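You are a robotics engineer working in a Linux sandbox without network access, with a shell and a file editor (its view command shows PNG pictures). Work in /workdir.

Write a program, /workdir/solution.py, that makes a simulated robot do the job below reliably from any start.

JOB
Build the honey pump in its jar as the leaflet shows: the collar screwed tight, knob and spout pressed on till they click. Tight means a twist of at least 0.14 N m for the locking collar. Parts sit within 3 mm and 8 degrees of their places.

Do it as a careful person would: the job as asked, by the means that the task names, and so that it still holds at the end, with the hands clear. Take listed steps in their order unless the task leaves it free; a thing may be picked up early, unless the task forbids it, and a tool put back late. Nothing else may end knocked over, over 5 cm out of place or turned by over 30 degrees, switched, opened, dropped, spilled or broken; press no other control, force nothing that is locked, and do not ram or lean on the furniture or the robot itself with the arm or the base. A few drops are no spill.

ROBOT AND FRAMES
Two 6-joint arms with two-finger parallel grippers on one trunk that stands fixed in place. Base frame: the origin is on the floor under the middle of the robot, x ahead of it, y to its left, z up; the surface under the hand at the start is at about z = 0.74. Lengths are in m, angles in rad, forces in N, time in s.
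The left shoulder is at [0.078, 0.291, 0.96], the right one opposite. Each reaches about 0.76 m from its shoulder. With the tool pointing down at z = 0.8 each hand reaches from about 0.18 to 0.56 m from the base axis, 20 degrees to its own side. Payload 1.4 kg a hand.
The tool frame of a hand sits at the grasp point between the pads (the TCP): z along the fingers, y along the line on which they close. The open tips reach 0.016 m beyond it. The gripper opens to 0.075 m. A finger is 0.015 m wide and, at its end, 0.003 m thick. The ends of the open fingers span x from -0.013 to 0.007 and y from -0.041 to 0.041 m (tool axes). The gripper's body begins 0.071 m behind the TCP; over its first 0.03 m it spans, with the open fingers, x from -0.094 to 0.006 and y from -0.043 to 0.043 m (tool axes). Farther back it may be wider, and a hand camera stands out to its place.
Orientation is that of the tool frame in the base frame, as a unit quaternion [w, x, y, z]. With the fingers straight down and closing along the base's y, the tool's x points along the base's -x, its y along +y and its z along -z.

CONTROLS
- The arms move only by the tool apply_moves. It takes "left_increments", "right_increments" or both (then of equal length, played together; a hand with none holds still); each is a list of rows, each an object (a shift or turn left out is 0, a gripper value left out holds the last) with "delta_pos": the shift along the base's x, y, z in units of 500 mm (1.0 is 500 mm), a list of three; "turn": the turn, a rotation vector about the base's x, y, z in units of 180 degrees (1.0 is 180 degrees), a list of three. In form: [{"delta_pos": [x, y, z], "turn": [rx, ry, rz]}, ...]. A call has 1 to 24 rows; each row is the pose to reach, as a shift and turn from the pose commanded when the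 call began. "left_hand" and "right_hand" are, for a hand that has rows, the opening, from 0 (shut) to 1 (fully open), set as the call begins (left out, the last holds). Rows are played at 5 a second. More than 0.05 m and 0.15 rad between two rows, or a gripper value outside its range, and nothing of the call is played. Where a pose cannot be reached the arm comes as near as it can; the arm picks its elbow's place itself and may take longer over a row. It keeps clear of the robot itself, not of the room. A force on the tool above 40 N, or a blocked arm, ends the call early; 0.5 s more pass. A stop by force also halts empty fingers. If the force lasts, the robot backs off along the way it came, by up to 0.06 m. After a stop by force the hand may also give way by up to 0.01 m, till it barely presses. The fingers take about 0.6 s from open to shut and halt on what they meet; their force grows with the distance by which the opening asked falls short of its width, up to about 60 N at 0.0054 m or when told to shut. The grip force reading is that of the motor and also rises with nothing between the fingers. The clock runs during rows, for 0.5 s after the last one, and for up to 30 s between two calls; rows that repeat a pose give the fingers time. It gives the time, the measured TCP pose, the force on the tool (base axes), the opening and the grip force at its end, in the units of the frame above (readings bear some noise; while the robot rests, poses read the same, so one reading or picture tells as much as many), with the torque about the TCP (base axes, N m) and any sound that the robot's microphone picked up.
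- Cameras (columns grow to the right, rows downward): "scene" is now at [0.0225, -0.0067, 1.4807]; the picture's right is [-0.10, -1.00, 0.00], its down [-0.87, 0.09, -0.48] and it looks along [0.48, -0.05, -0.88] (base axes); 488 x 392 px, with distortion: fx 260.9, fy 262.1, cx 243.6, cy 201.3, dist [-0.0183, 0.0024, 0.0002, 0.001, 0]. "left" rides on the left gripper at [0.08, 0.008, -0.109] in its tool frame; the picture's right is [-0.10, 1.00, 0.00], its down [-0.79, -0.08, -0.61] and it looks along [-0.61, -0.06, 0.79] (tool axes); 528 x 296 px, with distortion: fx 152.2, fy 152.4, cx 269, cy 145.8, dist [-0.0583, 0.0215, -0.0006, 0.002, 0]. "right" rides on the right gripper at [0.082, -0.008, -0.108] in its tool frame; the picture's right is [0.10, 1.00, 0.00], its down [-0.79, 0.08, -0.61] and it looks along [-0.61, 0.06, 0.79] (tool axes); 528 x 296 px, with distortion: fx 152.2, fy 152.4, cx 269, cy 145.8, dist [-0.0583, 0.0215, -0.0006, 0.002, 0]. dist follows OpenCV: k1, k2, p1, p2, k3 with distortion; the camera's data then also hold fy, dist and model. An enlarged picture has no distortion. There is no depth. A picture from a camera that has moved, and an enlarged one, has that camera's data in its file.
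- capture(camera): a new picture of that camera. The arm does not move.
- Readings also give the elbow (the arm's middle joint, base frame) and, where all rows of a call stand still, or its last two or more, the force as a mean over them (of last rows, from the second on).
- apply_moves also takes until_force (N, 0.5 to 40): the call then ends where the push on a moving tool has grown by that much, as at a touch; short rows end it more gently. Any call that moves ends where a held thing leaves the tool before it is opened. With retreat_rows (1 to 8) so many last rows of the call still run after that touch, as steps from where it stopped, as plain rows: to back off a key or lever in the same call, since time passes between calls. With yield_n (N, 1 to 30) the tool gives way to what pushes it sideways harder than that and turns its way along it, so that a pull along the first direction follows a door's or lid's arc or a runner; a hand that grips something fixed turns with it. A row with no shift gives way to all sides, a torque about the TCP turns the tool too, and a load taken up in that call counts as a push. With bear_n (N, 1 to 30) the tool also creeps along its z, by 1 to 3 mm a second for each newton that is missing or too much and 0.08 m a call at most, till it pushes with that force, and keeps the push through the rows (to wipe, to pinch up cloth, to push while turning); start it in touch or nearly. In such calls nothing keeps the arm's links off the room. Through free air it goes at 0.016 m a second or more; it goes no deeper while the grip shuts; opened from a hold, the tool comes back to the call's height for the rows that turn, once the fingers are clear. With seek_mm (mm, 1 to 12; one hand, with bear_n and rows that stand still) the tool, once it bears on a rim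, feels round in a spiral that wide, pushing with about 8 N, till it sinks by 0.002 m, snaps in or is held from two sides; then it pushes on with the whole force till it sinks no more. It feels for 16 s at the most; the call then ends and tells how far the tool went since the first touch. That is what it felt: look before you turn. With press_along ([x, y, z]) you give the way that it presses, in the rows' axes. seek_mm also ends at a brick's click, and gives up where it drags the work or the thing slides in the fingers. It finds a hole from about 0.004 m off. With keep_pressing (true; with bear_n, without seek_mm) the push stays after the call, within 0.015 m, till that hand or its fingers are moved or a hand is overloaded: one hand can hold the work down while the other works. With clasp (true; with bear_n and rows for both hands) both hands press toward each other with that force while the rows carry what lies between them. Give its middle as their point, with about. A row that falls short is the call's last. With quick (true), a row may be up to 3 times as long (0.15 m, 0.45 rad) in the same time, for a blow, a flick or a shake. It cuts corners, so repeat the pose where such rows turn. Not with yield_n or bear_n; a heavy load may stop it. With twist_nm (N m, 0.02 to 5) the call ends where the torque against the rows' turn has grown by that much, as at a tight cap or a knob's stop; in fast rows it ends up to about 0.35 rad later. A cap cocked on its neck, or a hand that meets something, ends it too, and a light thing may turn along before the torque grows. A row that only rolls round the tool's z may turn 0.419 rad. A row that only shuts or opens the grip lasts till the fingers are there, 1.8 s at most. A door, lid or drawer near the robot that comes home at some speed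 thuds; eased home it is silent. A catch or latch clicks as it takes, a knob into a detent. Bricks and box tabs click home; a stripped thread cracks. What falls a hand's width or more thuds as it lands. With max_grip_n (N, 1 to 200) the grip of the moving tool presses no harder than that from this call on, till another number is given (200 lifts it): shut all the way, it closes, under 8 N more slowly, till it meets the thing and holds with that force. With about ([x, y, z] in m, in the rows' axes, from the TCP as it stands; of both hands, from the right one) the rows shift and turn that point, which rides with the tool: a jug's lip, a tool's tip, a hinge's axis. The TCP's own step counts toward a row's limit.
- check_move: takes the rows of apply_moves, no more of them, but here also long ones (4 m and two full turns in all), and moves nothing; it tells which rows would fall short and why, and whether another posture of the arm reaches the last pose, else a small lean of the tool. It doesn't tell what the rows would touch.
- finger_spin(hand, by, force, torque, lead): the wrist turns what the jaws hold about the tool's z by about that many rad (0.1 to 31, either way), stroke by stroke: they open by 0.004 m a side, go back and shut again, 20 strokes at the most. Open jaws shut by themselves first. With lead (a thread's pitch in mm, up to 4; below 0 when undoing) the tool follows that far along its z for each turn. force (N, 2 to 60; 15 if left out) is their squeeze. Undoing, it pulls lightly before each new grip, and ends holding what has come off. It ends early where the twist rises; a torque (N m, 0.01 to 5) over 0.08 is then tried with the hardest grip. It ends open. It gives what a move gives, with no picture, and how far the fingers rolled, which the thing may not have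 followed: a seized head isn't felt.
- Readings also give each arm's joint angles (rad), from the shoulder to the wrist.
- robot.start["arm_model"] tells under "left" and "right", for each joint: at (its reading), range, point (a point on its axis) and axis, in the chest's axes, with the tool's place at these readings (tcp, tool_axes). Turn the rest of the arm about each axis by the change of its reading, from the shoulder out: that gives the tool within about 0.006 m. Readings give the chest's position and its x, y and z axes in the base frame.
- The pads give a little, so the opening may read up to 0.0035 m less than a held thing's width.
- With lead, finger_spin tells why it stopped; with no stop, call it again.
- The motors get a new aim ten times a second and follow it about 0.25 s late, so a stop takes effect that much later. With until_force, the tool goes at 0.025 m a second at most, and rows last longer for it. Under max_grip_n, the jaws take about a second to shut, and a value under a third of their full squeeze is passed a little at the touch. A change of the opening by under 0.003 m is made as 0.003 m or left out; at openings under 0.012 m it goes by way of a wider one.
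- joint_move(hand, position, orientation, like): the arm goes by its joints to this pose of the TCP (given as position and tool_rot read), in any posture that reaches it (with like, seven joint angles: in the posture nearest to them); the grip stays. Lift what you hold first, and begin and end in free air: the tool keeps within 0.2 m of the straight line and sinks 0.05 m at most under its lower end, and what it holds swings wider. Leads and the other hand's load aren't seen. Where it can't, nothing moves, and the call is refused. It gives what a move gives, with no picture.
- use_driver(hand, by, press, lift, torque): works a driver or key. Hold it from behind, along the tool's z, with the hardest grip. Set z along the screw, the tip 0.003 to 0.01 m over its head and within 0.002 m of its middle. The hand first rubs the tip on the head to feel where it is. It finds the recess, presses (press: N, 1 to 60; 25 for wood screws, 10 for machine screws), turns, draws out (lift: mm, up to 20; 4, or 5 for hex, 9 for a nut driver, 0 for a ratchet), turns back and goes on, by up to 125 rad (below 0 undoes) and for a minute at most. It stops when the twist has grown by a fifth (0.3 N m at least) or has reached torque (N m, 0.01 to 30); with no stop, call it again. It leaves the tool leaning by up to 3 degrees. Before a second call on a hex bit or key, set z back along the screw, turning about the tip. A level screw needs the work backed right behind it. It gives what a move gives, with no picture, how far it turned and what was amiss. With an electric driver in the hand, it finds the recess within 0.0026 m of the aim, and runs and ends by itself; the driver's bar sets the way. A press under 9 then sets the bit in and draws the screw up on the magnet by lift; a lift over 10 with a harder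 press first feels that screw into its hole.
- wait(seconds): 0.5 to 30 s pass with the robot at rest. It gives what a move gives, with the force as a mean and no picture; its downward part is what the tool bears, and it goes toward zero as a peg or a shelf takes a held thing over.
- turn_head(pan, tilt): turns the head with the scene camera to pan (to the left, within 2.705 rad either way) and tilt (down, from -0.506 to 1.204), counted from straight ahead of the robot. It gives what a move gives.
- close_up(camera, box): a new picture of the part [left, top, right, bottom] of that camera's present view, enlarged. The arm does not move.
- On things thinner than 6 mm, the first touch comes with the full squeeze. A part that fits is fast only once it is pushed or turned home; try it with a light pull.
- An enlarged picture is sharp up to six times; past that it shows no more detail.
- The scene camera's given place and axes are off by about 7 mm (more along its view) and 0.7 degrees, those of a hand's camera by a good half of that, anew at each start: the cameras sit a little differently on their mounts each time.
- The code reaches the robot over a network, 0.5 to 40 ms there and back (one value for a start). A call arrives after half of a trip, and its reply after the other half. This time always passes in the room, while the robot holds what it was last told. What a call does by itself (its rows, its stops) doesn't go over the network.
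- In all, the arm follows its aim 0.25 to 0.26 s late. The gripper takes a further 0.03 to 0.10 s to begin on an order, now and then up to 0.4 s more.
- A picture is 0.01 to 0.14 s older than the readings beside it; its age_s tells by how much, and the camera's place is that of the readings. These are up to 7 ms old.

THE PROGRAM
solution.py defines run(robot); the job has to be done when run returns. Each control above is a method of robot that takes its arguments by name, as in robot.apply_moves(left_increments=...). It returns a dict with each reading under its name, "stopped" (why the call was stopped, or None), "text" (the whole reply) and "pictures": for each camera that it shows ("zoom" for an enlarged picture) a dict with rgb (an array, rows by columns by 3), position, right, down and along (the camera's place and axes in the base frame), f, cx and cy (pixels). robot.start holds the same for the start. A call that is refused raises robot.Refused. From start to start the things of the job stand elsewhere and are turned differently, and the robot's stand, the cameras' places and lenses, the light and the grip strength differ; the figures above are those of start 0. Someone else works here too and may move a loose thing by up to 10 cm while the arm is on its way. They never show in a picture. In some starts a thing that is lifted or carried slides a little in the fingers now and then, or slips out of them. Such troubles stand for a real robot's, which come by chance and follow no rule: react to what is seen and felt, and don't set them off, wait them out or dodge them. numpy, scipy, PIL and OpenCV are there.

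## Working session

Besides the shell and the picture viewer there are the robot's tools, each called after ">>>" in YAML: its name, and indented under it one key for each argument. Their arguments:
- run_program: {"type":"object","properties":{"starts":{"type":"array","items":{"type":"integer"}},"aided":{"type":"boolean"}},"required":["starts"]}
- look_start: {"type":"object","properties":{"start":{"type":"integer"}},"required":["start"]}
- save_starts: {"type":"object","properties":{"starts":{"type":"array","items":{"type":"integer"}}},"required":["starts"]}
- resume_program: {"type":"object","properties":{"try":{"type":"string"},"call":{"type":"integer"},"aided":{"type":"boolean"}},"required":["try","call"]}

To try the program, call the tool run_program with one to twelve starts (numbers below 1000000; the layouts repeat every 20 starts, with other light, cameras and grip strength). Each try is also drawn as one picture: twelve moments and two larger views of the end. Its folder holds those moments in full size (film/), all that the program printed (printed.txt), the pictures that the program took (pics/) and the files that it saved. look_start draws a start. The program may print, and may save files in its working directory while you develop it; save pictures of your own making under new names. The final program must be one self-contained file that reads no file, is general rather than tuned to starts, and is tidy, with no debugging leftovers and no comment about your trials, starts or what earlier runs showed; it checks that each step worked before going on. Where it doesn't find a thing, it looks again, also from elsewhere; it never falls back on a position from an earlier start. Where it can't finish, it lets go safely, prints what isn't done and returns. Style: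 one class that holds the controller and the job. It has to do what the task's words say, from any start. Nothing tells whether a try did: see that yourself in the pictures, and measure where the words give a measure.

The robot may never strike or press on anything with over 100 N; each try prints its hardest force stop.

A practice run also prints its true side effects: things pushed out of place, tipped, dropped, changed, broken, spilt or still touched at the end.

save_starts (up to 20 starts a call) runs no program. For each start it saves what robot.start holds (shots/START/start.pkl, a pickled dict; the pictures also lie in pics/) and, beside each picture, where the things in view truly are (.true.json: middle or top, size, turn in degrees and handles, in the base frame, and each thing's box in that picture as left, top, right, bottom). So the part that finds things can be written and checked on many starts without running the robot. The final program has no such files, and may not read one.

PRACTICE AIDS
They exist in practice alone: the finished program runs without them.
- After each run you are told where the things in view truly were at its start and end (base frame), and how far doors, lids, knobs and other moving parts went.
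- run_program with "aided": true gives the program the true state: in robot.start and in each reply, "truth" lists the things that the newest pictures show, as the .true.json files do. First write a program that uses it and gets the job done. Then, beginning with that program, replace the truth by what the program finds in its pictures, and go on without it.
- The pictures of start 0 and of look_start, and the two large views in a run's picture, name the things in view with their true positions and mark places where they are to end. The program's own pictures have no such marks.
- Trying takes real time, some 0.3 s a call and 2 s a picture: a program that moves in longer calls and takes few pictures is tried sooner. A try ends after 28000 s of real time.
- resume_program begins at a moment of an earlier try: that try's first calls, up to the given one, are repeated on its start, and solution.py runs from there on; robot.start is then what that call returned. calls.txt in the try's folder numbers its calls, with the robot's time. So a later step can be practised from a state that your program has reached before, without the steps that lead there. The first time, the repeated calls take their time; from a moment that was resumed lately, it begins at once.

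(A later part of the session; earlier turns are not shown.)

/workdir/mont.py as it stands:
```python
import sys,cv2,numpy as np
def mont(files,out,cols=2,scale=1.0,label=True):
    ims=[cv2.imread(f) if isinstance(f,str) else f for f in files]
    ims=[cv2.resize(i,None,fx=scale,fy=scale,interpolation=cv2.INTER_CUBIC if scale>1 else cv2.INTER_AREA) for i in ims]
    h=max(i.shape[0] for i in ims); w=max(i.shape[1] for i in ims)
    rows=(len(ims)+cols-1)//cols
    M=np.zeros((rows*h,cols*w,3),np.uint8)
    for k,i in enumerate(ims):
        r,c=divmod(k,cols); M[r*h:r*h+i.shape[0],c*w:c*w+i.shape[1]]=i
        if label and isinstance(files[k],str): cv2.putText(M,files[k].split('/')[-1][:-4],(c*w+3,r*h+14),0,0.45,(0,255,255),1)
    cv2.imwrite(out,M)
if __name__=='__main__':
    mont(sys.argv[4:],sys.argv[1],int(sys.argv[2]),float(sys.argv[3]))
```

>>> run_program:
  starts: [62,77,76,73,65,66,68,70]

```text
start 62: the program ran to its end; ended at 1469 s after 1031 calls; force stops 0; side effects: none; picture: runs/054_start62/film.png
truly, at the start (base frame, m): pump body middle [0.559, 0.221, 0.81], turned -114.0 degrees; valve ball middle [0.44, 0.22, 0.768], turned -90.0 degrees; valve ball middle [0.44, 0.13, 0.768], turned -90.0 degrees; pump spring middle [0.705, 0.209, 0.751], turned -91.0 degrees; pump plunger middle [0.403, 0.265, 0.796], turned -58.0 degrees; jar lid middle [0.639, -0.198, 0.768], turned -26.0 degrees; portion ring middle [0.524, -0.216, 0.759], turned -84.0 degrees; locking collar middle [0.705, -0.007, 0.753], turned -107.0 degrees; pump knob middle [0.385, 0.033, 0.761], turned -26.0 degrees; pump spout middle [0.471, 0.006, 0.766], turned 18.0 degrees; green staff t-shirt middle [0.55, -0.405, 0.784], its own corners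 (two of the hem, then the upper outer ends) [[0.454, -0.423, 0.742], [0.565, -0.389, 0.741], [0.456, -0.503, 0.749], [0.474, -0.343, 0.741]], the middle of its top edge [0.656, -0.435, 0.746], 12% lying open; honey jar middle [0.565, 0.015, 0.799], turned -90.0 degrees; pump board middle [0.535, 0.015, 0.77], turned -90.0 degrees
truly, at the end (base frame, m): pump body middle [0.566, 0.014, 0.814], turned -89.0 degrees; pump plunger middle [0.566, 0.034, 0.879], turned 43.0 degrees; jar lid middle [0.566, 0.015, 0.858], turned -90.0 degrees; portion ring middle [0.566, 0.034, 0.88], turned -30.0 degrees; locking collar middle [0.566, 0.034, 0.861], turned -90.0 degrees; pump knob middle [0.566, 0.034, 0.924], turned 78.0 degrees; pump spout middle [0.529, -0.011, 0.876], turned -91.0 degrees; green staff t-shirt middle [0.55, -0.405, 0.784], its own corners (two of the hem, then the upper outer ends) [[0.454, -0.423, 0.742], [0.565, -0.389, 0.741], [0.456, -0.503, 0.749], [0.474, -0.343, 0.741]], the middle of its top edge [0.656, -0.435, 0.746], 12% lying open
Trouble: the plunger slipped out of the fingers.
Trouble: the right hand has met something.
The pump is built.
real 2348 cpu 267 mem 755

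start 77: the program ran to its end; ended at 1799 s after 1201 calls; force stops 0; side effects: none; picture: runs/054_start77/film.png
truly, at the start (base frame, m): pump body middle [0.635, 0.134, 0.81], turned -19.0 degrees; valve ball middle [0.49, 0.03, 0.768], turned -90.0 degrees; pump spring middle [0.507, 0.088, 0.781], turned -6.0 degrees; pump plunger middle [0.431, 0.158, 0.782], turned -89.0 degrees; jar lid middle [0.68, -0.29, 0.768], turned 137.0 degrees; portion ring middle [0.502, -0.236, 0.759], turned 96.0 degrees; pump knob middle [0.472, -0.036, 0.766], turned -31.0 degrees; pump spout middle [0.41, -0.193, 0.75], turned 171.0 degrees; honey jar middle [0.615, -0.085, 0.799], turned -90.0 degrees; pump board middle [0.585, -0.085, 0.77], turned -90.0 degrees
truly, at the end (base frame, m): pump body middle [0.615, -0.085, 0.814], turned -90.0 degrees; pump plunger middle [0.616, -0.065, 0.879], turned -128.0 degrees; jar lid middle [0.616, -0.086, 0.858], turned -90.0 degrees; portion ring middle [0.502, -0.236, 0.759], turned 96.0 degrees; locking collar middle [0.715, -0.143, 0.767], turned -151.0 degrees; pump knob middle [0.472, -0.036, 0.766], turned -31.0 degrees; pump spout middle [0.41, -0.193, 0.75], turned 171.0 degrees; green staff t-shirt middle [0.6, -0.505, 0.784], its own corners (two of the hem, then the upper outer ends) [[0.504, -0.523, 0.742], [0.615, -0.489, 0.741], [0.506, -0.603, 0.749], [0.524, -0.443, 0.741]], the middle of its top edge [0.706, -0.535, 0.746], 12% lying open
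Trouble: no grip was found with which the lid goes in.
Trouble: no grip was found with which the lid goes in.
Trouble: the lid was not where it had been.
Trouble: the collar was not found.
Trouble: the collar was not found.
CRASH KeyError('too many troubles')
real 2386 cpu 447 mem 788

start 76: the program ran to its end; ended at 1144 s after 825 calls; force stops 0; side effects: none; picture: runs/054_start76/film.png
truly, at the start (base frame, m): pump body middle [0.613, 0.13, 0.81], turned 167.0 degrees; valve ball middle [0.39, 0.07, 0.768], turned -90.0 degrees; valve ball middle [0.39, -0.02, 0.768], turned -90.0 degrees; pump spring middle [0.669, -0.027, 0.751], turned 100.0 degrees; pump plunger middle [0.592, 0.069, 0.796], turned 7.0 degrees; jar lid middle [0.555, -0.336, 0.768], turned 72.0 degrees; portion ring middle [0.391, -0.421, 0.751], turned 24.0 degrees; locking collar middle [0.349, -0.172, 0.767], turned -13.0 degrees; pump knob middle [0.434, -0.249, 0.766], turned -118.0 degrees; pump spout middle [0.35, -0.332, 0.758], turned 160.0 degrees; honey jar middle [0.515, -0.135, 0.799], turned -90.0 degrees; pump board middle [0.485, -0.135, 0.77], turned -90.0 degrees; green staff t-shirt middle [0.5, -0.555, 0.784], its own corners (two of the hem, then the upper outer ends) [[0.404, -0.573, 0.742], [0.515, -0.539, 0.741], [0.406, -0.653, 0.749], [0.424, -0.493, 0.741]], the middle of its top edge [0.606, -0.585, 0.746], 12% lying open
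truly, at the end (base frame, m): pump body middle [0.515, -0.134, 0.814], turned -91.0 degrees; pump plunger middle [0.516, -0.115, 0.879], turned -11.0 degrees; jar lid middle [0.515, -0.133, 0.858], turned -92.0 degrees; portion ring middle [0.516, -0.115, 0.88], turned 83.0 degrees; locking collar middle [0.516, -0.114, 0.861], turned -59.0 degrees; pump knob middle [0.516, -0.115, 0.924], turned -163.0 degrees; pump spout middle [0.478, -0.159, 0.876], turned -91.0 degrees; green staff t-shirt middle [0.5, -0.555, 0.784], its own corners (two of the hem, then the upper outer ends) [[0.404, -0.573, 0.742], [0.515, -0.539, 0.741], [0.406, -0.653, 0.749], [0.424, -0.493, 0.741]], the middle of its top edge [0.606, -0.585, 0.746], 12% lying open
Trouble: the fingers missed the part.
Trouble: the fingers missed the part.
The pump is built.
real 1778 cpu 228 mem 746

start 73: the program ran to its end; ended at 648 s after 479 calls; force stops 0; side effects: none; picture: runs/054_start73/film.png
truly, at the start (base frame, m): pump body middle [0.696, 0.119, 0.759], turned 126.0 degrees; valve ball middle [0.39, 0.02, 0.768], turned -90.0 degrees; valve ball middle [0.39, -0.07, 0.768], turned -90.0 degrees; pump spring middle [0.498, -0.05, 0.781], turned 58.0 degrees; pump plunger middle [0.421, 0.057, 0.796], turned 142.0 degrees; jar lid middle [0.585, -0.374, 0.768], turned 179.0 degrees; portion ring middle [0.483, -0.464, 0.752], turned -63.0 degrees; locking collar middle [0.451, -0.338, 0.767], turned -125.0 degrees; pump knob middle [0.329, -0.128, 0.759], turned -45.0 degrees; pump spout middle [0.328, -0.207, 0.754], turned -173.0 degrees; honey jar middle [0.515, -0.185, 0.799], turned -90.0 degrees; pump board middle [0.485, -0.185, 0.77], turned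 -90.0 degrees
truly, at the end (base frame, m): pump body middle [0.515, -0.184, 0.814], turned -90.0 degrees; pump plunger middle [0.515, -0.163, 0.879], turned 96.0 degrees; jar lid middle [0.541, -0.356, 0.768], turned -90.0 degrees; portion ring middle [0.483, -0.464, 0.752], turned -64.0 degrees; locking collar middle [0.451, -0.338, 0.767], turned -125.0 degrees; pump knob middle [0.329, -0.128, 0.759], turned -45.0 degrees; pump spout middle [0.328, -0.207, 0.754], turned -173.0 degrees; honey jar middle [0.514, -0.184, 0.799], turned -90.0 degrees; pump board middle [0.485, -0.185, 0.77], turned -90.0 degrees; pump leaflet middle [0.795, -0.185, 0.873], turned -90.0 degrees; green staff t-shirt middle [0.5, -0.605, 0.784], its own corners (two of the hem, then the upper outer ends) [[0.404, -0.623, 0.742], [0.515, -0.589, 0.741], [0.406, -0.703, 0.749], [0.424, -0.543, 0.741]], the middle of its top edge [0.606, -0.635, 0.746], 12% lying open
Trouble: the body did not come down on the board.
Trouble: the right arm can't reach that far.
Trouble: the lid slipped out of the fingers.
Trouble: the lid was not where it had been.
Trouble: the fingers missed the part.
CRASH KeyError('too many troubles')
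real 937 cpu 118 mem 749

start 65: the program ran to its end; ended at 657 s after 391 calls; force stops 0; side effects: none; picture: runs/054_start65/film.png
truly, at the start (base frame, m): pump body middle [0.618, 0.223, 0.81], turned 170.0 degrees; valve ball middle [0.44, 0.27, 0.768], turned -90.0 degrees; valve ball middle [0.44, 0.18, 0.768], turned -90.0 degrees; pump plunger middle [0.467, 0.233, 0.796], turned -36.0 degrees; jar lid middle [0.6, -0.11, 0.768], turned -90.0 degrees; portion ring middle [0.47, -0.222, 0.745], turned -41.0 degrees; locking collar middle [0.386, -0.206, 0.76], turned -30.0 degrees; pump knob middle [0.407, 0.131, 0.766], turned -49.0 degrees; pump spout middle [0.475, -0.106, 0.766], turned -57.0 degrees; pump board middle [0.535, 0.065, 0.77], turned -90.0 degrees; honey jar middle [0.565, 0.065, 0.799], turned -90.0 degrees
truly, at the end (base frame, m): pump body middle [0.565, 0.065, 0.814], turned -89.0 degrees; valve ball middle [0.566, 0.085, 0.774], turned -16.0 degrees; pump plunger middle [0.467, 0.233, 0.796], turned -36.0 degrees; jar lid middle [0.6, -0.11, 0.768], turned -90.0 degrees; portion ring middle [0.47, -0.222, 0.745], turned -41.0 degrees; locking collar middle [0.385, -0.206, 0.76], turned -30.0 degrees; pump knob middle [0.398, 0.143, 0.766], turned -46.0 degrees; pump spout middle [0.475, -0.106, 0.766], turned -57.0 degrees; honey jar middle [0.566, 0.064, 0.799], turned -90.0 degrees; pump board middle [0.535, 0.065, 0.77], turned -90.0 degrees; pump leaflet middle [0.865, -0.04, 0.873], turned -85.0 degrees; green staff t-shirt middle [0.55, -0.355, 0.784], its own corners (two of the hem, then the upper outer ends) [[0.454, -0.373, 0.742], [0.565, -0.339, 0.741], [0.456, -0.453, 0.749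], [0.474, -0.293, 0.741]], the middle of its top edge [0.656, -0.385, 0.746], 12% lying open; folded green t-shirt middle [0.555, -0.694, 0.769], turned -89.0 degrees
Trouble: the body slipped out of the fingers.
Trouble: the body was not where it had been.
Trouble: the left arm can't reach that far.
Trouble: the body did not come down on the board.
Trouble: the body did not come down on the board.
CRASH KeyError('too many troubles')
real 1104 cpu 184 mem 762

start 66: the program ran to its end; ended at 1854 s after 1072 calls; force stops 0; side effects: hp spout is still touched; picture: runs/054_start66/film.png
truly, at the start (base frame, m): pump body middle [0.613, 0.1, 0.81], turned 26.0 degrees; valve ball middle [0.39, 0.12, 0.768], turned -90.0 degrees; valve ball middle [0.39, 0.03, 0.768], turned -90.0 degrees; pump spring middle [0.425, 0.157, 0.781], turned 116.0 degrees; pump plunger middle [0.538, 0.154, 0.796], turned 150.0 degrees; jar lid middle [0.562, -0.31, 0.768], turned 48.0 degrees; portion ring middle [0.423, -0.215, 0.759], turned 116.0 degrees; pump knob middle [0.376, -0.022, 0.766], turned 75.0 degrees; pump spout middle [0.341, -0.245, 0.76], turned -176.0 degrees; honey jar middle [0.515, -0.085, 0.799], turned -90.0 degrees; pump board middle [0.485, -0.085, 0.77], turned -90.0 degrees
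truly, at the end (base frame, m): pump body middle [0.515, -0.085, 0.814], turned -92.0 degrees; jar lid middle [0.516, -0.084, 0.858], turned -90.0 degrees; portion ring middle [0.516, -0.065, 0.88], turned 113.0 degrees; locking collar middle [0.516, -0.065, 0.861], turned 33.0 degrees; pump knob middle [0.516, -0.064, 0.924], turned 51.0 degrees; pump spout middle [0.561, 0.14, 0.812], turned 109.0 degrees; honey jar middle [0.515, -0.085, 0.799], turned -90.0 degrees; pump board middle [0.485, -0.085, 0.77], turned -90.0 degrees; pump leaflet middle [0.818, -0.109, 0.873], turned -81.0 degrees; green staff t-shirt middle [0.5, -0.505, 0.784], its own corners (two of the hem, then the upper outer ends) [[0.404, -0.523, 0.742], [0.515, -0.489, 0.741], [0.406, -0.603, 0.749], [0.424, -0.443, 0.741]], the middle of its top edge [0.606, -0.535, 0.746], 12% lying open
Trouble: no hand can get at the collar.
Trouble: the spout slipped out of the fingers.
Trouble: the spout slipped out of the fingers.
Trouble: the spout slipped out of the fingers.
Trouble: no hand can get at the spout.
CRASH KeyError('too many troubles')
real 2948 cpu 714 mem 1010

start 68: the program ran to its end; ended at 1203 s after 911 calls; force stops 0; side effects: none; picture: runs/054_start68/film.png
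truly, at the start (base frame, m): pump body middle [0.477, 0.077, 0.81], turned 14.0 degrees; valve ball middle [0.34, 0.07, 0.768], turned -90.0 degrees; valve ball middle [0.34, -0.02, 0.768], turned -90.0 degrees; pump spring middle [0.314, 0.025, 0.781], turned -135.0 degrees; pump plunger middle [0.409, 0.154, 0.782], turned 155.0 degrees; jar lid middle [0.539, -0.349, 0.768], turned -137.0 degrees; locking collar middle [0.262, -0.302, 0.762], turned 84.0 degrees; pump spout middle [0.317, -0.387, 0.761], turned -50.0 degrees; honey jar middle [0.465, -0.135, 0.799], turned -90.0 degrees; pump board middle [0.435, -0.135, 0.77], turned -90.0 degrees
truly, at the end (base frame, m): pump body middle [0.465, -0.134, 0.814], turned -90.0 degrees; pump plunger middle [0.466, -0.114, 0.879], turned 122.0 degrees; jar lid middle [0.465, -0.135, 0.858], turned -90.0 degrees; portion ring middle [0.466, -0.114, 0.88], turned -119.0 degrees; locking collar middle [0.465, -0.114, 0.861], turned -140.0 degrees; pump knob middle [0.466, -0.114, 0.924], turned 161.0 degrees; pump spout middle [0.428, -0.159, 0.876], turned -92.0 degrees; green staff t-shirt middle [0.45, -0.555, 0.784], its own corners (two of the hem, then the upper outer ends) [[0.354, -0.573, 0.742], [0.465, -0.539, 0.741], [0.356, -0.653, 0.749], [0.374, -0.493, 0.741]], the middle of its top edge [0.556, -0.585, 0.746], 12% lying open
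Trouble: the right arm can't reach that far.
Trouble: the knob is not home.
The pump is built.
real 1960 cpu 216 mem 780

start 70: the program ran to its end; ended at 1366 s after 936 calls; force stops 0; side effects: none; picture: runs/054_start70/film.png
truly, at the start (base frame, m): pump body middle [0.523, 0.098, 0.81], turned 105.0 degrees; valve ball middle [0.39, 0.07, 0.768], turned -90.0 degrees; valve ball middle [0.39, -0.02, 0.768], turned -90.0 degrees; pump spring middle [0.442, 0.123, 0.781], turned -158.0 degrees; pump plunger middle [0.587, 0.013, 0.796], turned -60.0 degrees; jar lid middle [0.636, -0.23, 0.766], turned -88.0 degrees; portion ring middle [0.48, -0.299, 0.759], turned -29.0 degrees; locking collar middle [0.328, -0.27, 0.761], turned -160.0 degrees; pump knob middle [0.545, -0.263, 0.766], turned -163.0 degrees; pump spout middle [0.396, -0.389, 0.766], turned 77.0 degrees; green staff t-shirt middle [0.5, -0.555, 0.784], its own corners (two of the hem, then the upper outer ends) [[0.404, -0.573, 0.742], [0.515, -0.539, 0.741], [0.406, -0.653, 0.749], [0.424, -0.493, 0.741]], the middle of its top edge [0.606, -0.585, 0.746], 12% lying open
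truly, at the end (base frame, m): pump body middle [0.515, -0.135, 0.814], turned -91.0 degrees; pump plunger middle [0.516, -0.115, 0.879], turned -71.0 degrees; jar lid middle [0.515, -0.134, 0.858], turned -90.0 degrees; portion ring middle [0.516, -0.115, 0.88], turned -17.0 degrees; locking collar middle [0.516, -0.115, 0.861], turned -95.0 degrees; pump knob middle [0.516, -0.115, 0.924], turned 124.0 degrees; pump spout middle [0.478, -0.16, 0.876], turned -90.0 degrees; green staff t-shirt middle [0.5, -0.555, 0.784], its own corners (two of the hem, then the upper outer ends) [[0.404, -0.573, 0.742], [0.515, -0.539, 0.741], [0.406, -0.653, 0.749], [0.424, -0.493, 0.741]], the middle of its top edge [0.606, -0.585, 0.746], 12% lying open
Trouble: the fingers missed the part.
Trouble: the fingers missed the part.
The pump is built.
real 2117 cpu 293 mem 884
```

```bash
cd /workdir; cat lg; grep -v "line_up\|^\[.*glide" runs/054_start65/log.txt | cut -c1-200 | head -70
```

```text
#!/bin/bash
# lg RUN from to : log lines between two calls
awk -v a=$2 -v b=$3 '/^\[[0-9]+\]/{n=substr($1,2,length($1)-2)+0} n>=a&&n<=b' runs/$1/log.txt | grep -v "stops so far: [0-9]*'\] $\|== state\|^  \|^$" | sed 's/  */ /g; s/\[ /[/g; s/ \]/]/g' | cut -c1-${4:-190}
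[7] DONE find_kit t=4
[31] survey body 0.25 0.5/0 | firs 0.49  | seco 0.38  | spri 0.11 4.5/0 | plun 0.54 0.9/0 | lid 0.95 0.4/0 | coll 0.61 2.5/-0 | ring 0.94 1.6/0 | knob 1.64 1.1/0 | spou 0.66 3.7/0
[31] DONE find_parts t=26
== state find_parts at call 31
[38] confirm body left 0.22 agree 0.59 0.6/0 [ 0.1 -0.1  0.   0.   0.   0.1]
[38] plan body left [6.38 1.04] w 24.5 tilt 68 head -70  at [ 52.5 158.4   0. ] [  -0.   -0. -100.] 5s
[42] confirm body left 0.11 agree 0.63 0.7/0 [ 0.1 -0.1 -0.   0.   0.  -0.1]
[47]   grasp 24.5 -> 24.5  56N
[48] !! ['stopped in row 7 (left hand): the held thing left the tool; the commanded pose is now the measured one'] 
[72] survey body 0.26 8.9/0 | firs 0.48  | seco 0.34  | spri 0.28 0.6/0 | plun 0.58 0.9/0 | lid 1.01 0.3/0 | coll 0.55 2.2/-0 | ring 0.73 2.0/0 | knob 1.57 1.0/0 | spou 0.53 3.9/0
[75] confirm body left 0.29 agree 0.67 8.9/0 [-0.1  0.1  0.  -0.  -0.   0. ]
[75] plan body left [7.25 0.65] w 31.6 tilt 60 head -17  at [ 48.5 165.7   0. ] [  -0.    -0.  -107.2] 7s
[79] confirm body left -0.04 agree 0.19  GONE
[79] TROUBLE install_body RuntimeError('the body was not where it had been') pick < bring < install
[102] survey body 0.27 11.0/0 | firs 0.52  | seco 0.38  | spri 0.09  | plun 0.61 1.0/0 | lid 0.97 0.3/0 | coll 0.56 2.6/0 | ring 0.80 1.6/0 | knob 1.53 1.1/0 | spou 0.55 3.8/0
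[105] confirm body left 0.29 agree 0.70 11.0/0 [-0.4  0.4 -0.  -0.  -0.   0. ]
[105] plan body left [7.34 0.64] w 24.5 tilt 45 head -49  at [ 47.4 167.4   0. ] [  -0.    -0.  -108.8] 7s
[109] confirm body left 0.19 agree 0.63 11.0/0 [ 0.2 -0.1  0.  -0.  -0.   0.1]
[114]   grasp 24.5 -> 24.1  56N
[118] measure body slip [-1.8  0.  -0.8 -4.   5.1 -3.3] at [ 32.5 177.8  32.7] [ 5.8 -4.4] agree [0.75 0.68]
[123] set_down True [ 16.7 175.5   7.5] [ -0.4  -1.4 -39.8] (np.float64(inf),)
[126] confirm body left 0.15 agree 0.41 46.3/0 [-5.8 -2.4 -7.3 -0.1  1.4  0.1]
[126] plan body left [1.84 0.62] w 31.6 tilt 68 head -40  at [ 10.9 177.3   0. ] [  0.   -0.  -39.7] 0s
[130] confirm body left 0.08 agree 0.52 45.5/0 [-0.5  6.4 -0.  -0.  -0.   2. ]
[138]   grasp 31.6 -> 30.8  55N
[142] measure body slip [ 0.6 -0.1 -5.2  2.6 -0.6  0.7] at [  6.9 187.1  39.3] [0.8 0.1] agree [0.71 0.65]
[146] put body left tilt 67 head 3 16.0 cost 1.2
[153] measure body slip [ 0.2 -0.1 -0.8  0.1 -2.7 -0.1] at [ -3.6  -5.7 109.8] [-1.3  0.5] agree [0.69 0.26 0.16]
[161] measure body slip [ 0.4  0.1 -0.3 -0.1  0.7  0. ] at [-3.8 -1.  80.1] [ 0.8 -0.3] agree [0.77 0.19 0.21]
[169] !! ['the left tool went since the first touch: [0.0018, -0.0003, -0.0021]'] 
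[176] measure body slip [-4.8  0.5  4.5 -1.7  3.2 -1.9] at [-5.4  1.4 19.9] [4.8 0.4] agree [0.54 0.27 0.03]
[180] !! ['the left tool went since the first touch: [0.0007, 0.0002, 0.0012]'] 
[187] measure body slip [-3.3 -3.1  3.3  7.1 14.6  4.3] at [-27.9  -1.6  29.5] [15.2 -3.2] agree [0.46 0.52 0.05]
[197] !! ['the left tool went since the first touch: [0.0004, 0.0005, -0.0008]'] 
[204] measure body slip [ 6.7 -1.5 -2.8  2.6 23.6 -0.5] at [-43.6 -10.   29. ] [23.2  2.9] agree [0.22 0.22 0.3 ]
[219] measure body slip [-4.7  1.8 -4.7  0.5  9.4 -2.5] at [-370.5  372.6  308. ] [43.9 34.9] agree [0.2  0.15]
[219] set_down False [-50.1 225.9  41.1] [  9.7  48.7 -45.7] (np.float64(inf),)
[222] measure body slip [ 0.8  3.2  2.4  0.5  0.9 -3.3] at [-369.7  373.6  307.6] [42.  36.8] agree [0.24 0.14]
[222] set_down False [-49.7 224.2  42.2] [  6.5  50.4 -46.2] (np.float64(inf),)
[225] measure body slip [ 8.1  1.6 11.8 -0.3 26.1 -0.3] at [-358.5  385.9  331.7] [33.  29.7] agree [0.17 0.16]
[229] TROUBLE install_body RuntimeError('the body did not come down on the board') set_down < bring < install
[232] !! ['stopped in row 5 (left hand): the arm was blocked; the commanded pose is now the measured one'] 
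[243] measure body slip [-6.7 -0.7  2.6  0.6 -4.7  0.2] at [-359.6  385.8  322.9] [35.7 31.1] agree [0.28 0.28]
[247] TROUBLE install_body RuntimeError('the body did not come down on the board') set_down < bring < install
[248] !! ['stopped in row 12 (left hand): the held thing left the tool; the commanded pose is now the measured one'] 
[254] KIT MOVED [-0.8  0.3  0.7  0.  -0.   0. ]
[258] watch body 0.06 nowhere [0.08 0.04]
[277] survey body 0.52 246.6/81 | firs 0.43  | seco 0.09  | spri 0.44 0.8/0 | plun 0.59 1.2/0 | lid 0.98 0.6/0 | coll 0.64 2.4/-0 | ring 1.02 1.5/0 | knob 1.13 4.1/0 | spou 0.62 3.9/0
[280] confirm body left 0.14 agree 0.55 246.3/82 [-0.5  0.2 -0.3 -0.3 -0.6 -0.6]
[280] plan body left [8.06 0.68] w 31.6 tilt 39 head -81  at [-113.4  -47.    17.9] [-45.7 -72.8 -54.6] 6s
[284] confirm body left 0.25 agree 0.70 246.5/81 [ 0.1 -0.1  0.2  0.2  0.7  0.8]
[289]   grasp 31.6 -> 30.6  58N
[293] measure body slip [  9.9   0.3  11.6  -0.6 -10.2   0.7] at [-118.1  -41.5   55.1] [-26.6  50.7] agree [0.72 0.66]
[299] set_down True [-130.   251.6   -4.4] [  0.6  -0.1 100.6] (np.float64(inf),)
[302] confirm body left 0.22 agree 0.68 200.6/0 [-4.2 -3.   4.4 -0.3  0.5  1.1]
[302] plan body left [2.12 0.74] w 31.6 tilt 45 head 57  at [-126.3  248.     0. ] [  0.    0.  101.6] 0s
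[306] confirm body left 0.16 agree 0.46 196.0/3 [-3.1 -7.1 -4.9 -2.6  1.4 -0.1]
[311]   grasp 31.6 -> 30.6  56N
[315] measure body slip [  4.3  -0.  -11.5   0.3   0.7   1. ] at [-135.2  231.    40.3] [0.2 1.9] agree [0.76 0.1 ]
[319] put body left tilt 46 head -45 16.0 cost 1.2
[327] measure body slip [-1.3  0.1  1.4 -0.2  1.2 -0.1] at [  1.3  14.3 112.8] [ 1.6 -2.2] agree [0.71 0.62 0.69]
[334] measure body slip [ 0.  -0.2  0.5 -0.2  0.2  0. ] at [-1.8  2.  80.1] [ 0.6 -0.4] agree [0.71 0.64 0.75]
[341] !! ['the left tool went since the first touch: [-0.0003, -0.0015, -0.0075]', 'stopped in row 2 (left hand): it sank and bears again, or is held from two sides; the commanded pose is now the meas
[343]   in, offset [  1.8  -1.3 -11.6] helpers 1
[350] watch body 0.62 [-0.9  0.3  4.3] [-0. -0.  1.] [0.62 0.59 0.65]
[350] DONE install_body t=608
== state body at call 350
[358] confirm first ball left 0.57 agree 0.94  [ 0.3  0.1 -0.1  0.   0.   0. ]
[358] plan first ball left [2.44 0.87] w 16.0 tilt 45 head -15  at [-125.4  115.6   13.9] [0. 0. 1.] 0s
[362] confirm first ball left 0.47 agree 0.84  [ 0.2 -0.4 -0.6  0.   0.   0. ]
```

```bash
cd /workdir; cat sv.py; python3 sv.py 054_start65 79 142 153 161 176; ./lg 054_start65 140 180; cat src/h_look.py
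```

```text
import sys,cv2,numpy as np
run=sys.argv[1]; ims=[cv2.imread(f'runs/{run}/s/{int(n):04d}.jpg') if n.isdigit() else cv2.imread(f'runs/{run}/{n}') for n in sys.argv[2:]]
rows=[[]]
for im in ims:
    if sum(i.shape[1] for i in rows[-1])+im.shape[1]>1600 and rows[-1]: rows.append([])
    rows[-1].append(im)
H=lambda r:max(i.shape[0] for i in r)
rows=[np.hstack([np.pad(i,((0,H(r)-i.shape[0]),(0,0),(0,0))) for i in r]) for r in rows]
w=max(r.shape[1] for r in rows)
cv2.imwrite('/tmp/a.png',np.vstack([np.pad(r,((0,0),(0,w-r.shape[1]),(0,0))) for r in rows]))
[142] measure body slip [0.6 -0.1 -5.2 2.6 -0.6 0.7] at [6.9 187.1 39.3] [0.8 0.1] agree [0.71 0.65]
[146] put body left tilt 67 head 3 16.0 cost 1.2
[153] measure body slip [0.2 -0.1 -0.8 0.1 -2.7 -0.1] at [-3.6 -5.7 109.8] [-1.3 0.5] agree [0.69 0.26 0.16]
[155] line_up 1 [-5.6 -5.4 -1.9] -> [-0.4 -2.8 0.2]
[161] measure body slip [0.4 0.1 -0.3 -0.1 0.7 0.] at [-3.8 -1. 80.1] [0.8 -0.3] agree [0.77 0.19 0.21]
[167] line_up 5 [1.5 -0.8 2.4] -> [1.2 0.5 1.6]
[169] !! ['the left tool went since the first touch: [0.0018, -0.0003, -0.0021]'] 
[176] measure body slip [-4.8 0.5 4.5 -1.7 3.2 -1.9] at [-5.4 1.4 19.9] [4.8 0.4] agree [0.54 0.27 0.03]
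[178] line_up 2 [-5.4 1.4 -3.1] -> [0.2 -0.3 2.4]
[180] !! ['the left tool went since the first touch: [0.0007, 0.0002, 0.0012]'] 

    # ---- looking

    def snap(self, camera, around=None, radius=0.0):
        """A picture of a camera: the whole of it, or the enlarged surroundings of a point."""
        if around is None:
            picture = self.robot.capture(camera=camera.name)["pictures"][camera.name]
        else:
            box = zoom_box(camera.lens, carry(inverse(placed(camera.chain)), around), radius)
            picture = self.robot.close_up(camera=camera.name, box=box)["pictures"]["zoom"]
        view = make_view(picture)
        view.camera, view.chain, view.things = camera, camera.chain or view.chain, self.things()
        return view

    def find_kit(self):
        """Finds the board and the jar with the scene camera, and sets everything in their frame."""
        for arm in self.arms:
            if self.fixtures:
                self.park(arm)
            else:
                self.jump(arm, arm.rest)
        for gaze in None, (0.0, 0.95), (0.6, 0.95), (-0.6, 0.95):
            if gaze and "head pan, tilt" in self.reply:
                self.take(self.robot.turn_head(pan=gaze[0], tilt=gaze[1]))
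            self.scene.chain = None
            view = self.snap(self.scene)
            for guess in board_guesses(view):
                self.set_kit(guess)
                camera = node(inverse(guess) @ view.told, 30 * MM, 2 * DEG)
                view.chain, view.things, self.scene.chain = (camera,), self.things(), (camera,)
                motions = pose(grid(*[steps(-24, 24, 4) * MM] * 2, [0])) @ spin(Z, steps(-3, 3, 1) * DEG)[:, None]
                lock_on([view], camera, inverse(camera.pose) @ motions.reshape(-1, 4, 4) @ camera.pose, 10 * MM)
                views = self.scene_views()
                fit(views, [camera], np.array([5, 3, 2, 1, 0, 0]) * MM, LANDMARKS)
                if kit_agreement(views) > 0.4:
                    yaw = rot(rotvec(view.told[:3, :3] @ camera.pose[:3, :3].T) * Z)
                    self.set_kit(pose(view.told[:3, 3] - yaw @ camera.pose[:3, 3], yaw))
                    self.scene.chain = node(camera.pose, 0.5 * MM, 0.05 * DEG),
                    return
        raise RuntimeError("the board with the jar was not found")

    def follow_kit(self):
        """The board is not fixed to the table; if it has shifted, the arms and the camera are set anew in its frame."""
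        views, shift = self.scene_views(), node(np.eye(4), np.array([8, 8, 0.01]) * MM, np.array([0.01, 0.01, 2]) * DEG)
        for view in views:
            view.chain = shift, *view.chain
        fit(views, [shift], np.array([8, 5, 3, 2, 1, 0]) * MM, LANDMARKS)
        if kit_agreement(views) < 0.35:
            self.find_kit()
        elif length(twist(np.eye(4), shift.pose) * np.repeat([1, 0.2], 3)) > 1.2 * MM:
            self.scene.chain = node(placed(views[0].chain), 0.5 * MM, 0.05 * DEG),
            self.set_kit(self.arms[0].shoulder @ inverse(shift.pose @ self.arms[0].foot))

    def set_kit(self, kit):
        self.fixtures = [thing(name, form, node(np.eye(4))) for name, form in
                         (("board", BOARD), ("stands", STANDS), ("jar", JAR), ("table", TABLE), ("room", KEEP_OUT))]
        self.fixtures.append(thing("trunk", TRUNK, node(inverse(kit)), margin=12 * MM))
        for arm in self.arms:
            arm.foot = inverse(kit) @ arm.shoulder
            arm.doubt[:6, :6] += np.diag([3 * MM, 3 * MM, 0, 0, 0, 0.4 * DEG]) ** 2
            self.renew(arm)

    def scene_views(self):
        return [self.snap(self.scene, (x, y, 0.02), 0.16) for x, y in grid((-0.11, 0.08), (-0.16, 0.16))]

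    def place_hand(self, arm, view):
        """Places a hand by a whole picture of its camera; the first time, also the camera on the hand."""
        if not arm.placed:
            shifts = pose(grid(*[steps(-10, 10, 1) * MM] * 3))
            tool, fingers = arm.tool.pose, [arm.name + " finger"]
            views = [view, self.snap(arm, carry(tool, -0.012 * Z), 0.035)]
            scores = sum(try_motions(each, tool @ shifts @ inverse(tool), 2.0, fingers) for each in views)
            arm.mount.pose = inverse(shifts[scores.argmax()]) @ arm.mount.prior
            fit(views, [arm.mount], np.array([2, 1, 0.5, 0]) * MM, fingers)
            turns = pose(rotation=rot(grid(*[steps(-12, 12, 1) * DEG] * 2, steps(-7.5, 7.5, 2.5) * DEG)))
            motions = pose(np.outer((-0.015, 0, 0.015), Z))[:, None] @ turns
            eye = pose(arm.mount.pose[:3, 3])
            arm.placed = lock_on([view], arm.tool, eye @ motions.reshape(-1, 4, 4) @ inverse(eye), 10 * MM) > 0.35
            if not arm.placed:
                raise RuntimeError(f"the {arm.name} camera did not make out the kit")
        doubt = np.sqrt(np.diag(np.linalg.inv(arm.tool.weight)))
        slack = np.clip(2 * length(doubt[:3]) + 0.4 * length(doubt[3:]), 2 * MM, 10 * MM)
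        return fit([view], [arm.tool], slack * np.array([1, 0.6, 0.3, 0]), LANDMARKS)

    def look(self, arm, around, radius):
        """A whole and an enlarged picture of a hand's camera, with the hand placed by them."""
        views = [self.snap(arm)]
        self.place_hand(arm, views[0])
        views.append(self.snap(arm, around, radius))
        self.learn(arm, fit(views, [arm.tool], (1.5 * MM, 0.7 * MM, 0), LANDMARKS))
        return views

    def learn(self, arm, information):
        floor = np.diag(np.repeat([0.25 * MM, 0.06 * DEG], 3) ** 2)
        learn_flaws(arm, arm.tool.pose, np.linalg.inv(np.linalg.inv(information + np.eye(6)) + floor))
        arm.tool.prior, arm.tool.weight = arm.tool.pose, np.linalg.inv(tool_doubt(arm)[2])

    def go_to_watch(self, arm, target, distances, worth, screens=(), squints=(0,)):
        """Aims a hand's camera at a target from the free place whose line of sight is worth most."""
        heading, slope, distance, roll, squint = grid(steps(-165, 180, 15) * DEG, steps(0, 70, 10) * DEG, distances,
                                                      steps(-90, 90, 30) * DEG, squints).T
        sights = tool_pose(target, heading, slope, roll) @ pose(-np.outer(distance, Z))
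        tools = sights @ spin(X, squint) @ spin(Y, 15 * DEG) @ pose(-arm.mount.pose[:3, 3])
        postures = motor_angles(arm, tools)
        scores = worth(sights) - 1.5 * distance - 0.03 * length(postures - arm.angles) - 0.2 * np.abs(squint)
        usable = np.flatnonzero((leeway(postures) > 0.05) & (tools[:, 2, 3] > 0.12) & np.isfinite(scores))
        screens = [*screens, *self.other(arm).things]
        things = self.standing() + self.carried(self.other(arm)) + screens
        for batch in np.array_split(usable[np.argsort(-scores[usable])], 1 + len(usable) // 40):
            batch = batch[~hidden(np.asarray(target), sights[batch, :3, 3], screens, start=10 * MM)]
            for k in batch[self.gaps(arm, postures[batch], things) > 26 * MM] if len(batch) else ():
                if self.follow(arm, postures[k], 1):
                    return True
        return False
```

View /tmp/a.png

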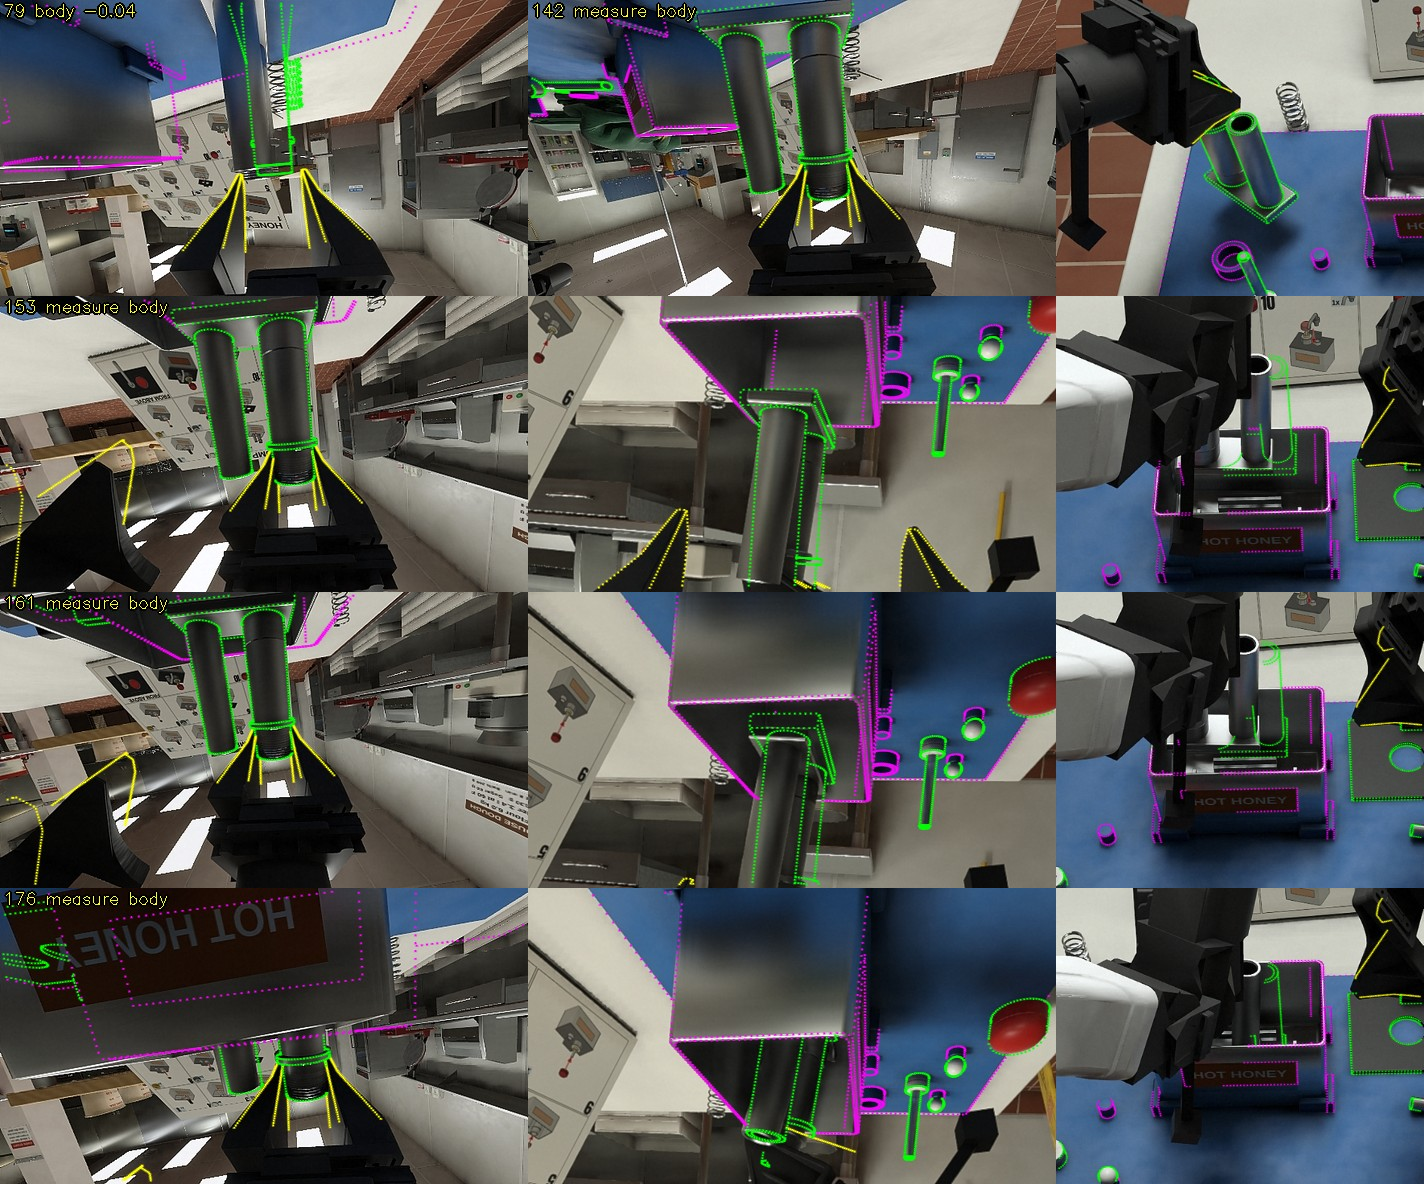

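```bash
cd /workdir; ls runs/054_start65 | head -30; ls runs/054_start65/pics | sed -n '1,6p;60,66p'; sed -n '74,80p' runs/054_start65/calls.txt | cut -c1-300; cat dev/kit.py; cat dev/rb.py | head -30; du -sh runs; df -h /workdir | tail -1
```

```text
body.pkl
calls.txt
film
film.png
find_parts.pkl
log.txt
peer391_fi_1.pk
pics
printed.txt
s
solution.py
survey102.png
survey277.png
survey31.png
survey72.png
000_left.json
000_left.png
000_right.json
000_right.png
000_scene.json
000_scene.png
040_zoom.png
042_left.json
042_left.png
043_zoom.json
043_zoom.png
047_left.json
047_left.png
74 109.0 s capture
75 109.1 s close_up
76 122.0 s apply_moves
77 124.3 s apply_moves
78 124.3 s capture
79 124.5 s close_up
80 129.2 s apply_moves
"""dev helpers: drawing, logging, truth"""
import sys,time,pickle,os,json,glob,traceback
sys.path.insert(0,'/workdir'); sys.path.insert(0,'/workdir/dev')
import core
from core import *
from mont import mont
np.set_printoptions(precision=4,suppress=True,linewidth=170)
def draw(view,scale=2,names=None,rad=0.7,text=''):
    im=cv2.resize(view.rgb[:,:,::-1],None,fx=scale,fy=scale,interpolation=cv2.INTER_CUBIC)
    for it in view.things:
        if not len(it.shape.edges) or (names and it.name not in names): continue
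        _,px,n=outline(view,it,view.things)
        for p in (px+0.5)*scale-0.5: cv2.circle(im,(int(p[0]*16),int(p[1]*16)),int(16*rad),(255,0,255) if it.name in LANDMARKS else (0,255,255) if 'finger' in it.name else (0,255,0),-1,cv2.LINE_AA,4)
    if text: cv2.putText(im,text,(3,16),0,.55,(0,0,0),3); cv2.putText(im,text,(3,16),0,.55,(0,255,255),1)
    return im
def mm(t): return np.r_[t[...,:3]*1000,t[...,3:]/DEG].round(1)
class Spy:
    """counts and times the robot's calls"""
    def __init__(s,robot): s.r=robot; s.start=robot.start; s.Refused=robot.Refused; s.n=0; s.t={}; s.truth={}; s.tape=[robot.start]
    def __getattr__(s,name):
        f=getattr(s.r,name)
        def call(**kw):
            t=time.time(); r=f(**kw); s.n+=1; e=s.t.setdefault(name,[0,0]); e[0]+=1; e[1]=round(e[1]+time.time()-t,1)
            for k in r.get('truth') or []: s.truth[k['name'].split()[-1]]=k
            pass
            s.now=r.get('time_s',0)
            return r
        return call
def truth_of(layout):
    f=f'/tmp/truth{layout}.pkl'
    if not os.path.exists(f):
        T={}
        for g in glob.glob('/workdir/shots/*/pics/*.true.json'):
            if int(g.split('/')[3])%20==layout:
                for t in json.load(open(g))['things']: T.setdefault(t['name'].split()[-1],t)
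        pickle.dump(T,open(f,'wb'))
    return pickle.load(open(f,'rb'))
def slim(v): return Record(**{k:x for k,x in v.__dict__.items() if k not in('tensor','distances','camera')},cam=v.camera.name)

class Replay:
    def __init__(s,run):
        s.tape=pickle.load(open(f'/workdir/runs/{run}/tape.pkl','rb')); s.start=s.tape[0]; s.k=0; s.Refused=KeyError
    def __getattr__(s,name):
        def call(**kw):
            s.k+=1; n,_,r=s.tape[s.k]; assert n==name,(s.k,n,name); return r
        return call
def revive(v):
    """recompute the tensor of a slimmed view"""
    w=make_view(dict(rgb=v.rgb,f=v.focal[0],fy=v.focal[1],cx=v.centre[0]+.5,cy=v.centre[1]+.5,position=v.told[:3,3],right=v.told[:3,0],down=v.told[:3,1],along=v.told[:3,2]))
    v.tensor=w.tensor; v.camera=Record(name=v.cam); return v
def crops(V,point,radius=.06,size=230,names=None,most=6):
    """enlarged crops around a world point from the views that show it"""
    out=[]
    for v in V:
        p=carry(inverse(placed(v.chain)),point); c=project(v,p); r=v.focal[0]*radius/max(p[2],.01)
        if p[2]<=0 or (c<0).any() or (c>v.size).any(): continue
        s=size/2/r; im=cv2.warpAffine(v.rgb[:,:,::-1],np.array([[s,0,size/2-s*c[0]],[0,s,size/2-s*c[1]]]),(size,size),flags=cv2.INTER_CUBIC)
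        for it in v.things:
            if len(it.shape.edges) and (it.name in names if names else True):
                for q in (outline(v,it,v.things)[1]-c)*s+size/2:
                    if (abs(q)<2000).all(): cv2.circle(im,(int(q[0]*16),int(q[1]*16)),9,(255,0,255) if it.name in LANDMARKS else (0,255,255) if 'finger' in it.name else (0,255,0),-1,cv2.LINE_AA,4)
        out.append((-r,im))
    out=[im for _,im in sorted(out,key=lambda t:t[0])][:most]
    return out+[np.zeros((size,size,3),np.uint8)]*(most-len(out))
import numpy as np, pickle, time
from scipy.spatial.transform import Rotation as Ro
np.set_printoptions(precision=4,suppress=True,linewidth=170)
def rv(v): return Ro.from_rotvec(v).as_matrix()
def lg(R): return Ro.from_matrix(R).as_rotvec()
def pose(R=None,p=(0,0,0)):
    T=np.eye(4); T[:3,3]=p
    if R is not None: T[:3,:3]=R
    return T
def inv(T): return pose(T[:3,:3].T,-T[:3,:3].T@T[:3,3])
def tool(p,az=0,tilt=0,roll=0):
    az,tilt,roll=np.radians([az,tilt,roll])
    return pose(rv([0,0,az])@rv([0,np.pi-tilt,0])@rv([0,0,roll]),p)
def rd(r,h):
    w,x,y,z=r[h+'_tool_rot']; return pose(Ro.from_quat([x,y,z,w]).as_matrix(),r[h+'_position'])
SIDE={'left':1,'right':-1}
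def canon(h,a):
    s=SIDE[h]; return np.array([-s*a[0],a[1],a[3],a[4],s*(a[5]-np.pi/2),-s*a[6]])
def fk(h,q):
    T=pose(rv([0,0,q[0]]),[0.06,0.3*SIDE[h],0.96])@pose(rv([0,q[1],0]),[0.02,0,0])@pose(rv([0,q[2]-np.pi/2,0]),[0,0,0.264])@pose(rv([0,q[3],0]),[0.245,0,0.06])@pose(rv([0,0,q[4]]),[0.074,0,0])@pose(rv([q[5],0,0]))
    return T@pose(rv([0,np.pi/2,0]),[0.1663,0,-0.044])
def ik(h,T):
    R=T[:3,:3]; p5=T[:3,3]-R@[0.044,0,0.1663]-[0.06,0.3*SIDE[h],0.96]
    q1=np.arctan2(p5[1],p5[0]); Rz=rv([0,0,-q1]); R=Rz@R; p5=Rz@p5
    z=R[:,2]; pit=np.arctan2(-z[2],z[0]); q5=np.arcsin(z[1])
    if pit<-np.pi/2: pit+=2*np.pi
    r,hh=p5[0]-0.02-0.074*np.cos(pit),p5[2]+0.074*np.sin(pit)
    a,b=0.264,np.hypot(.245,.06); c=(r*r+hh*hh-a*a-b*b)/(2*a*b)
    if abs(c)>1: return None
    e=np.arccos(c); q2=np.arctan2(r,hh)-np.arctan2(b*np.sin(e),a+b*np.cos(e)); q3=e+np.arctan2(.06,.245)
6.1G	runs
/dev/vda        252G  8.7G   73G  11% /
```

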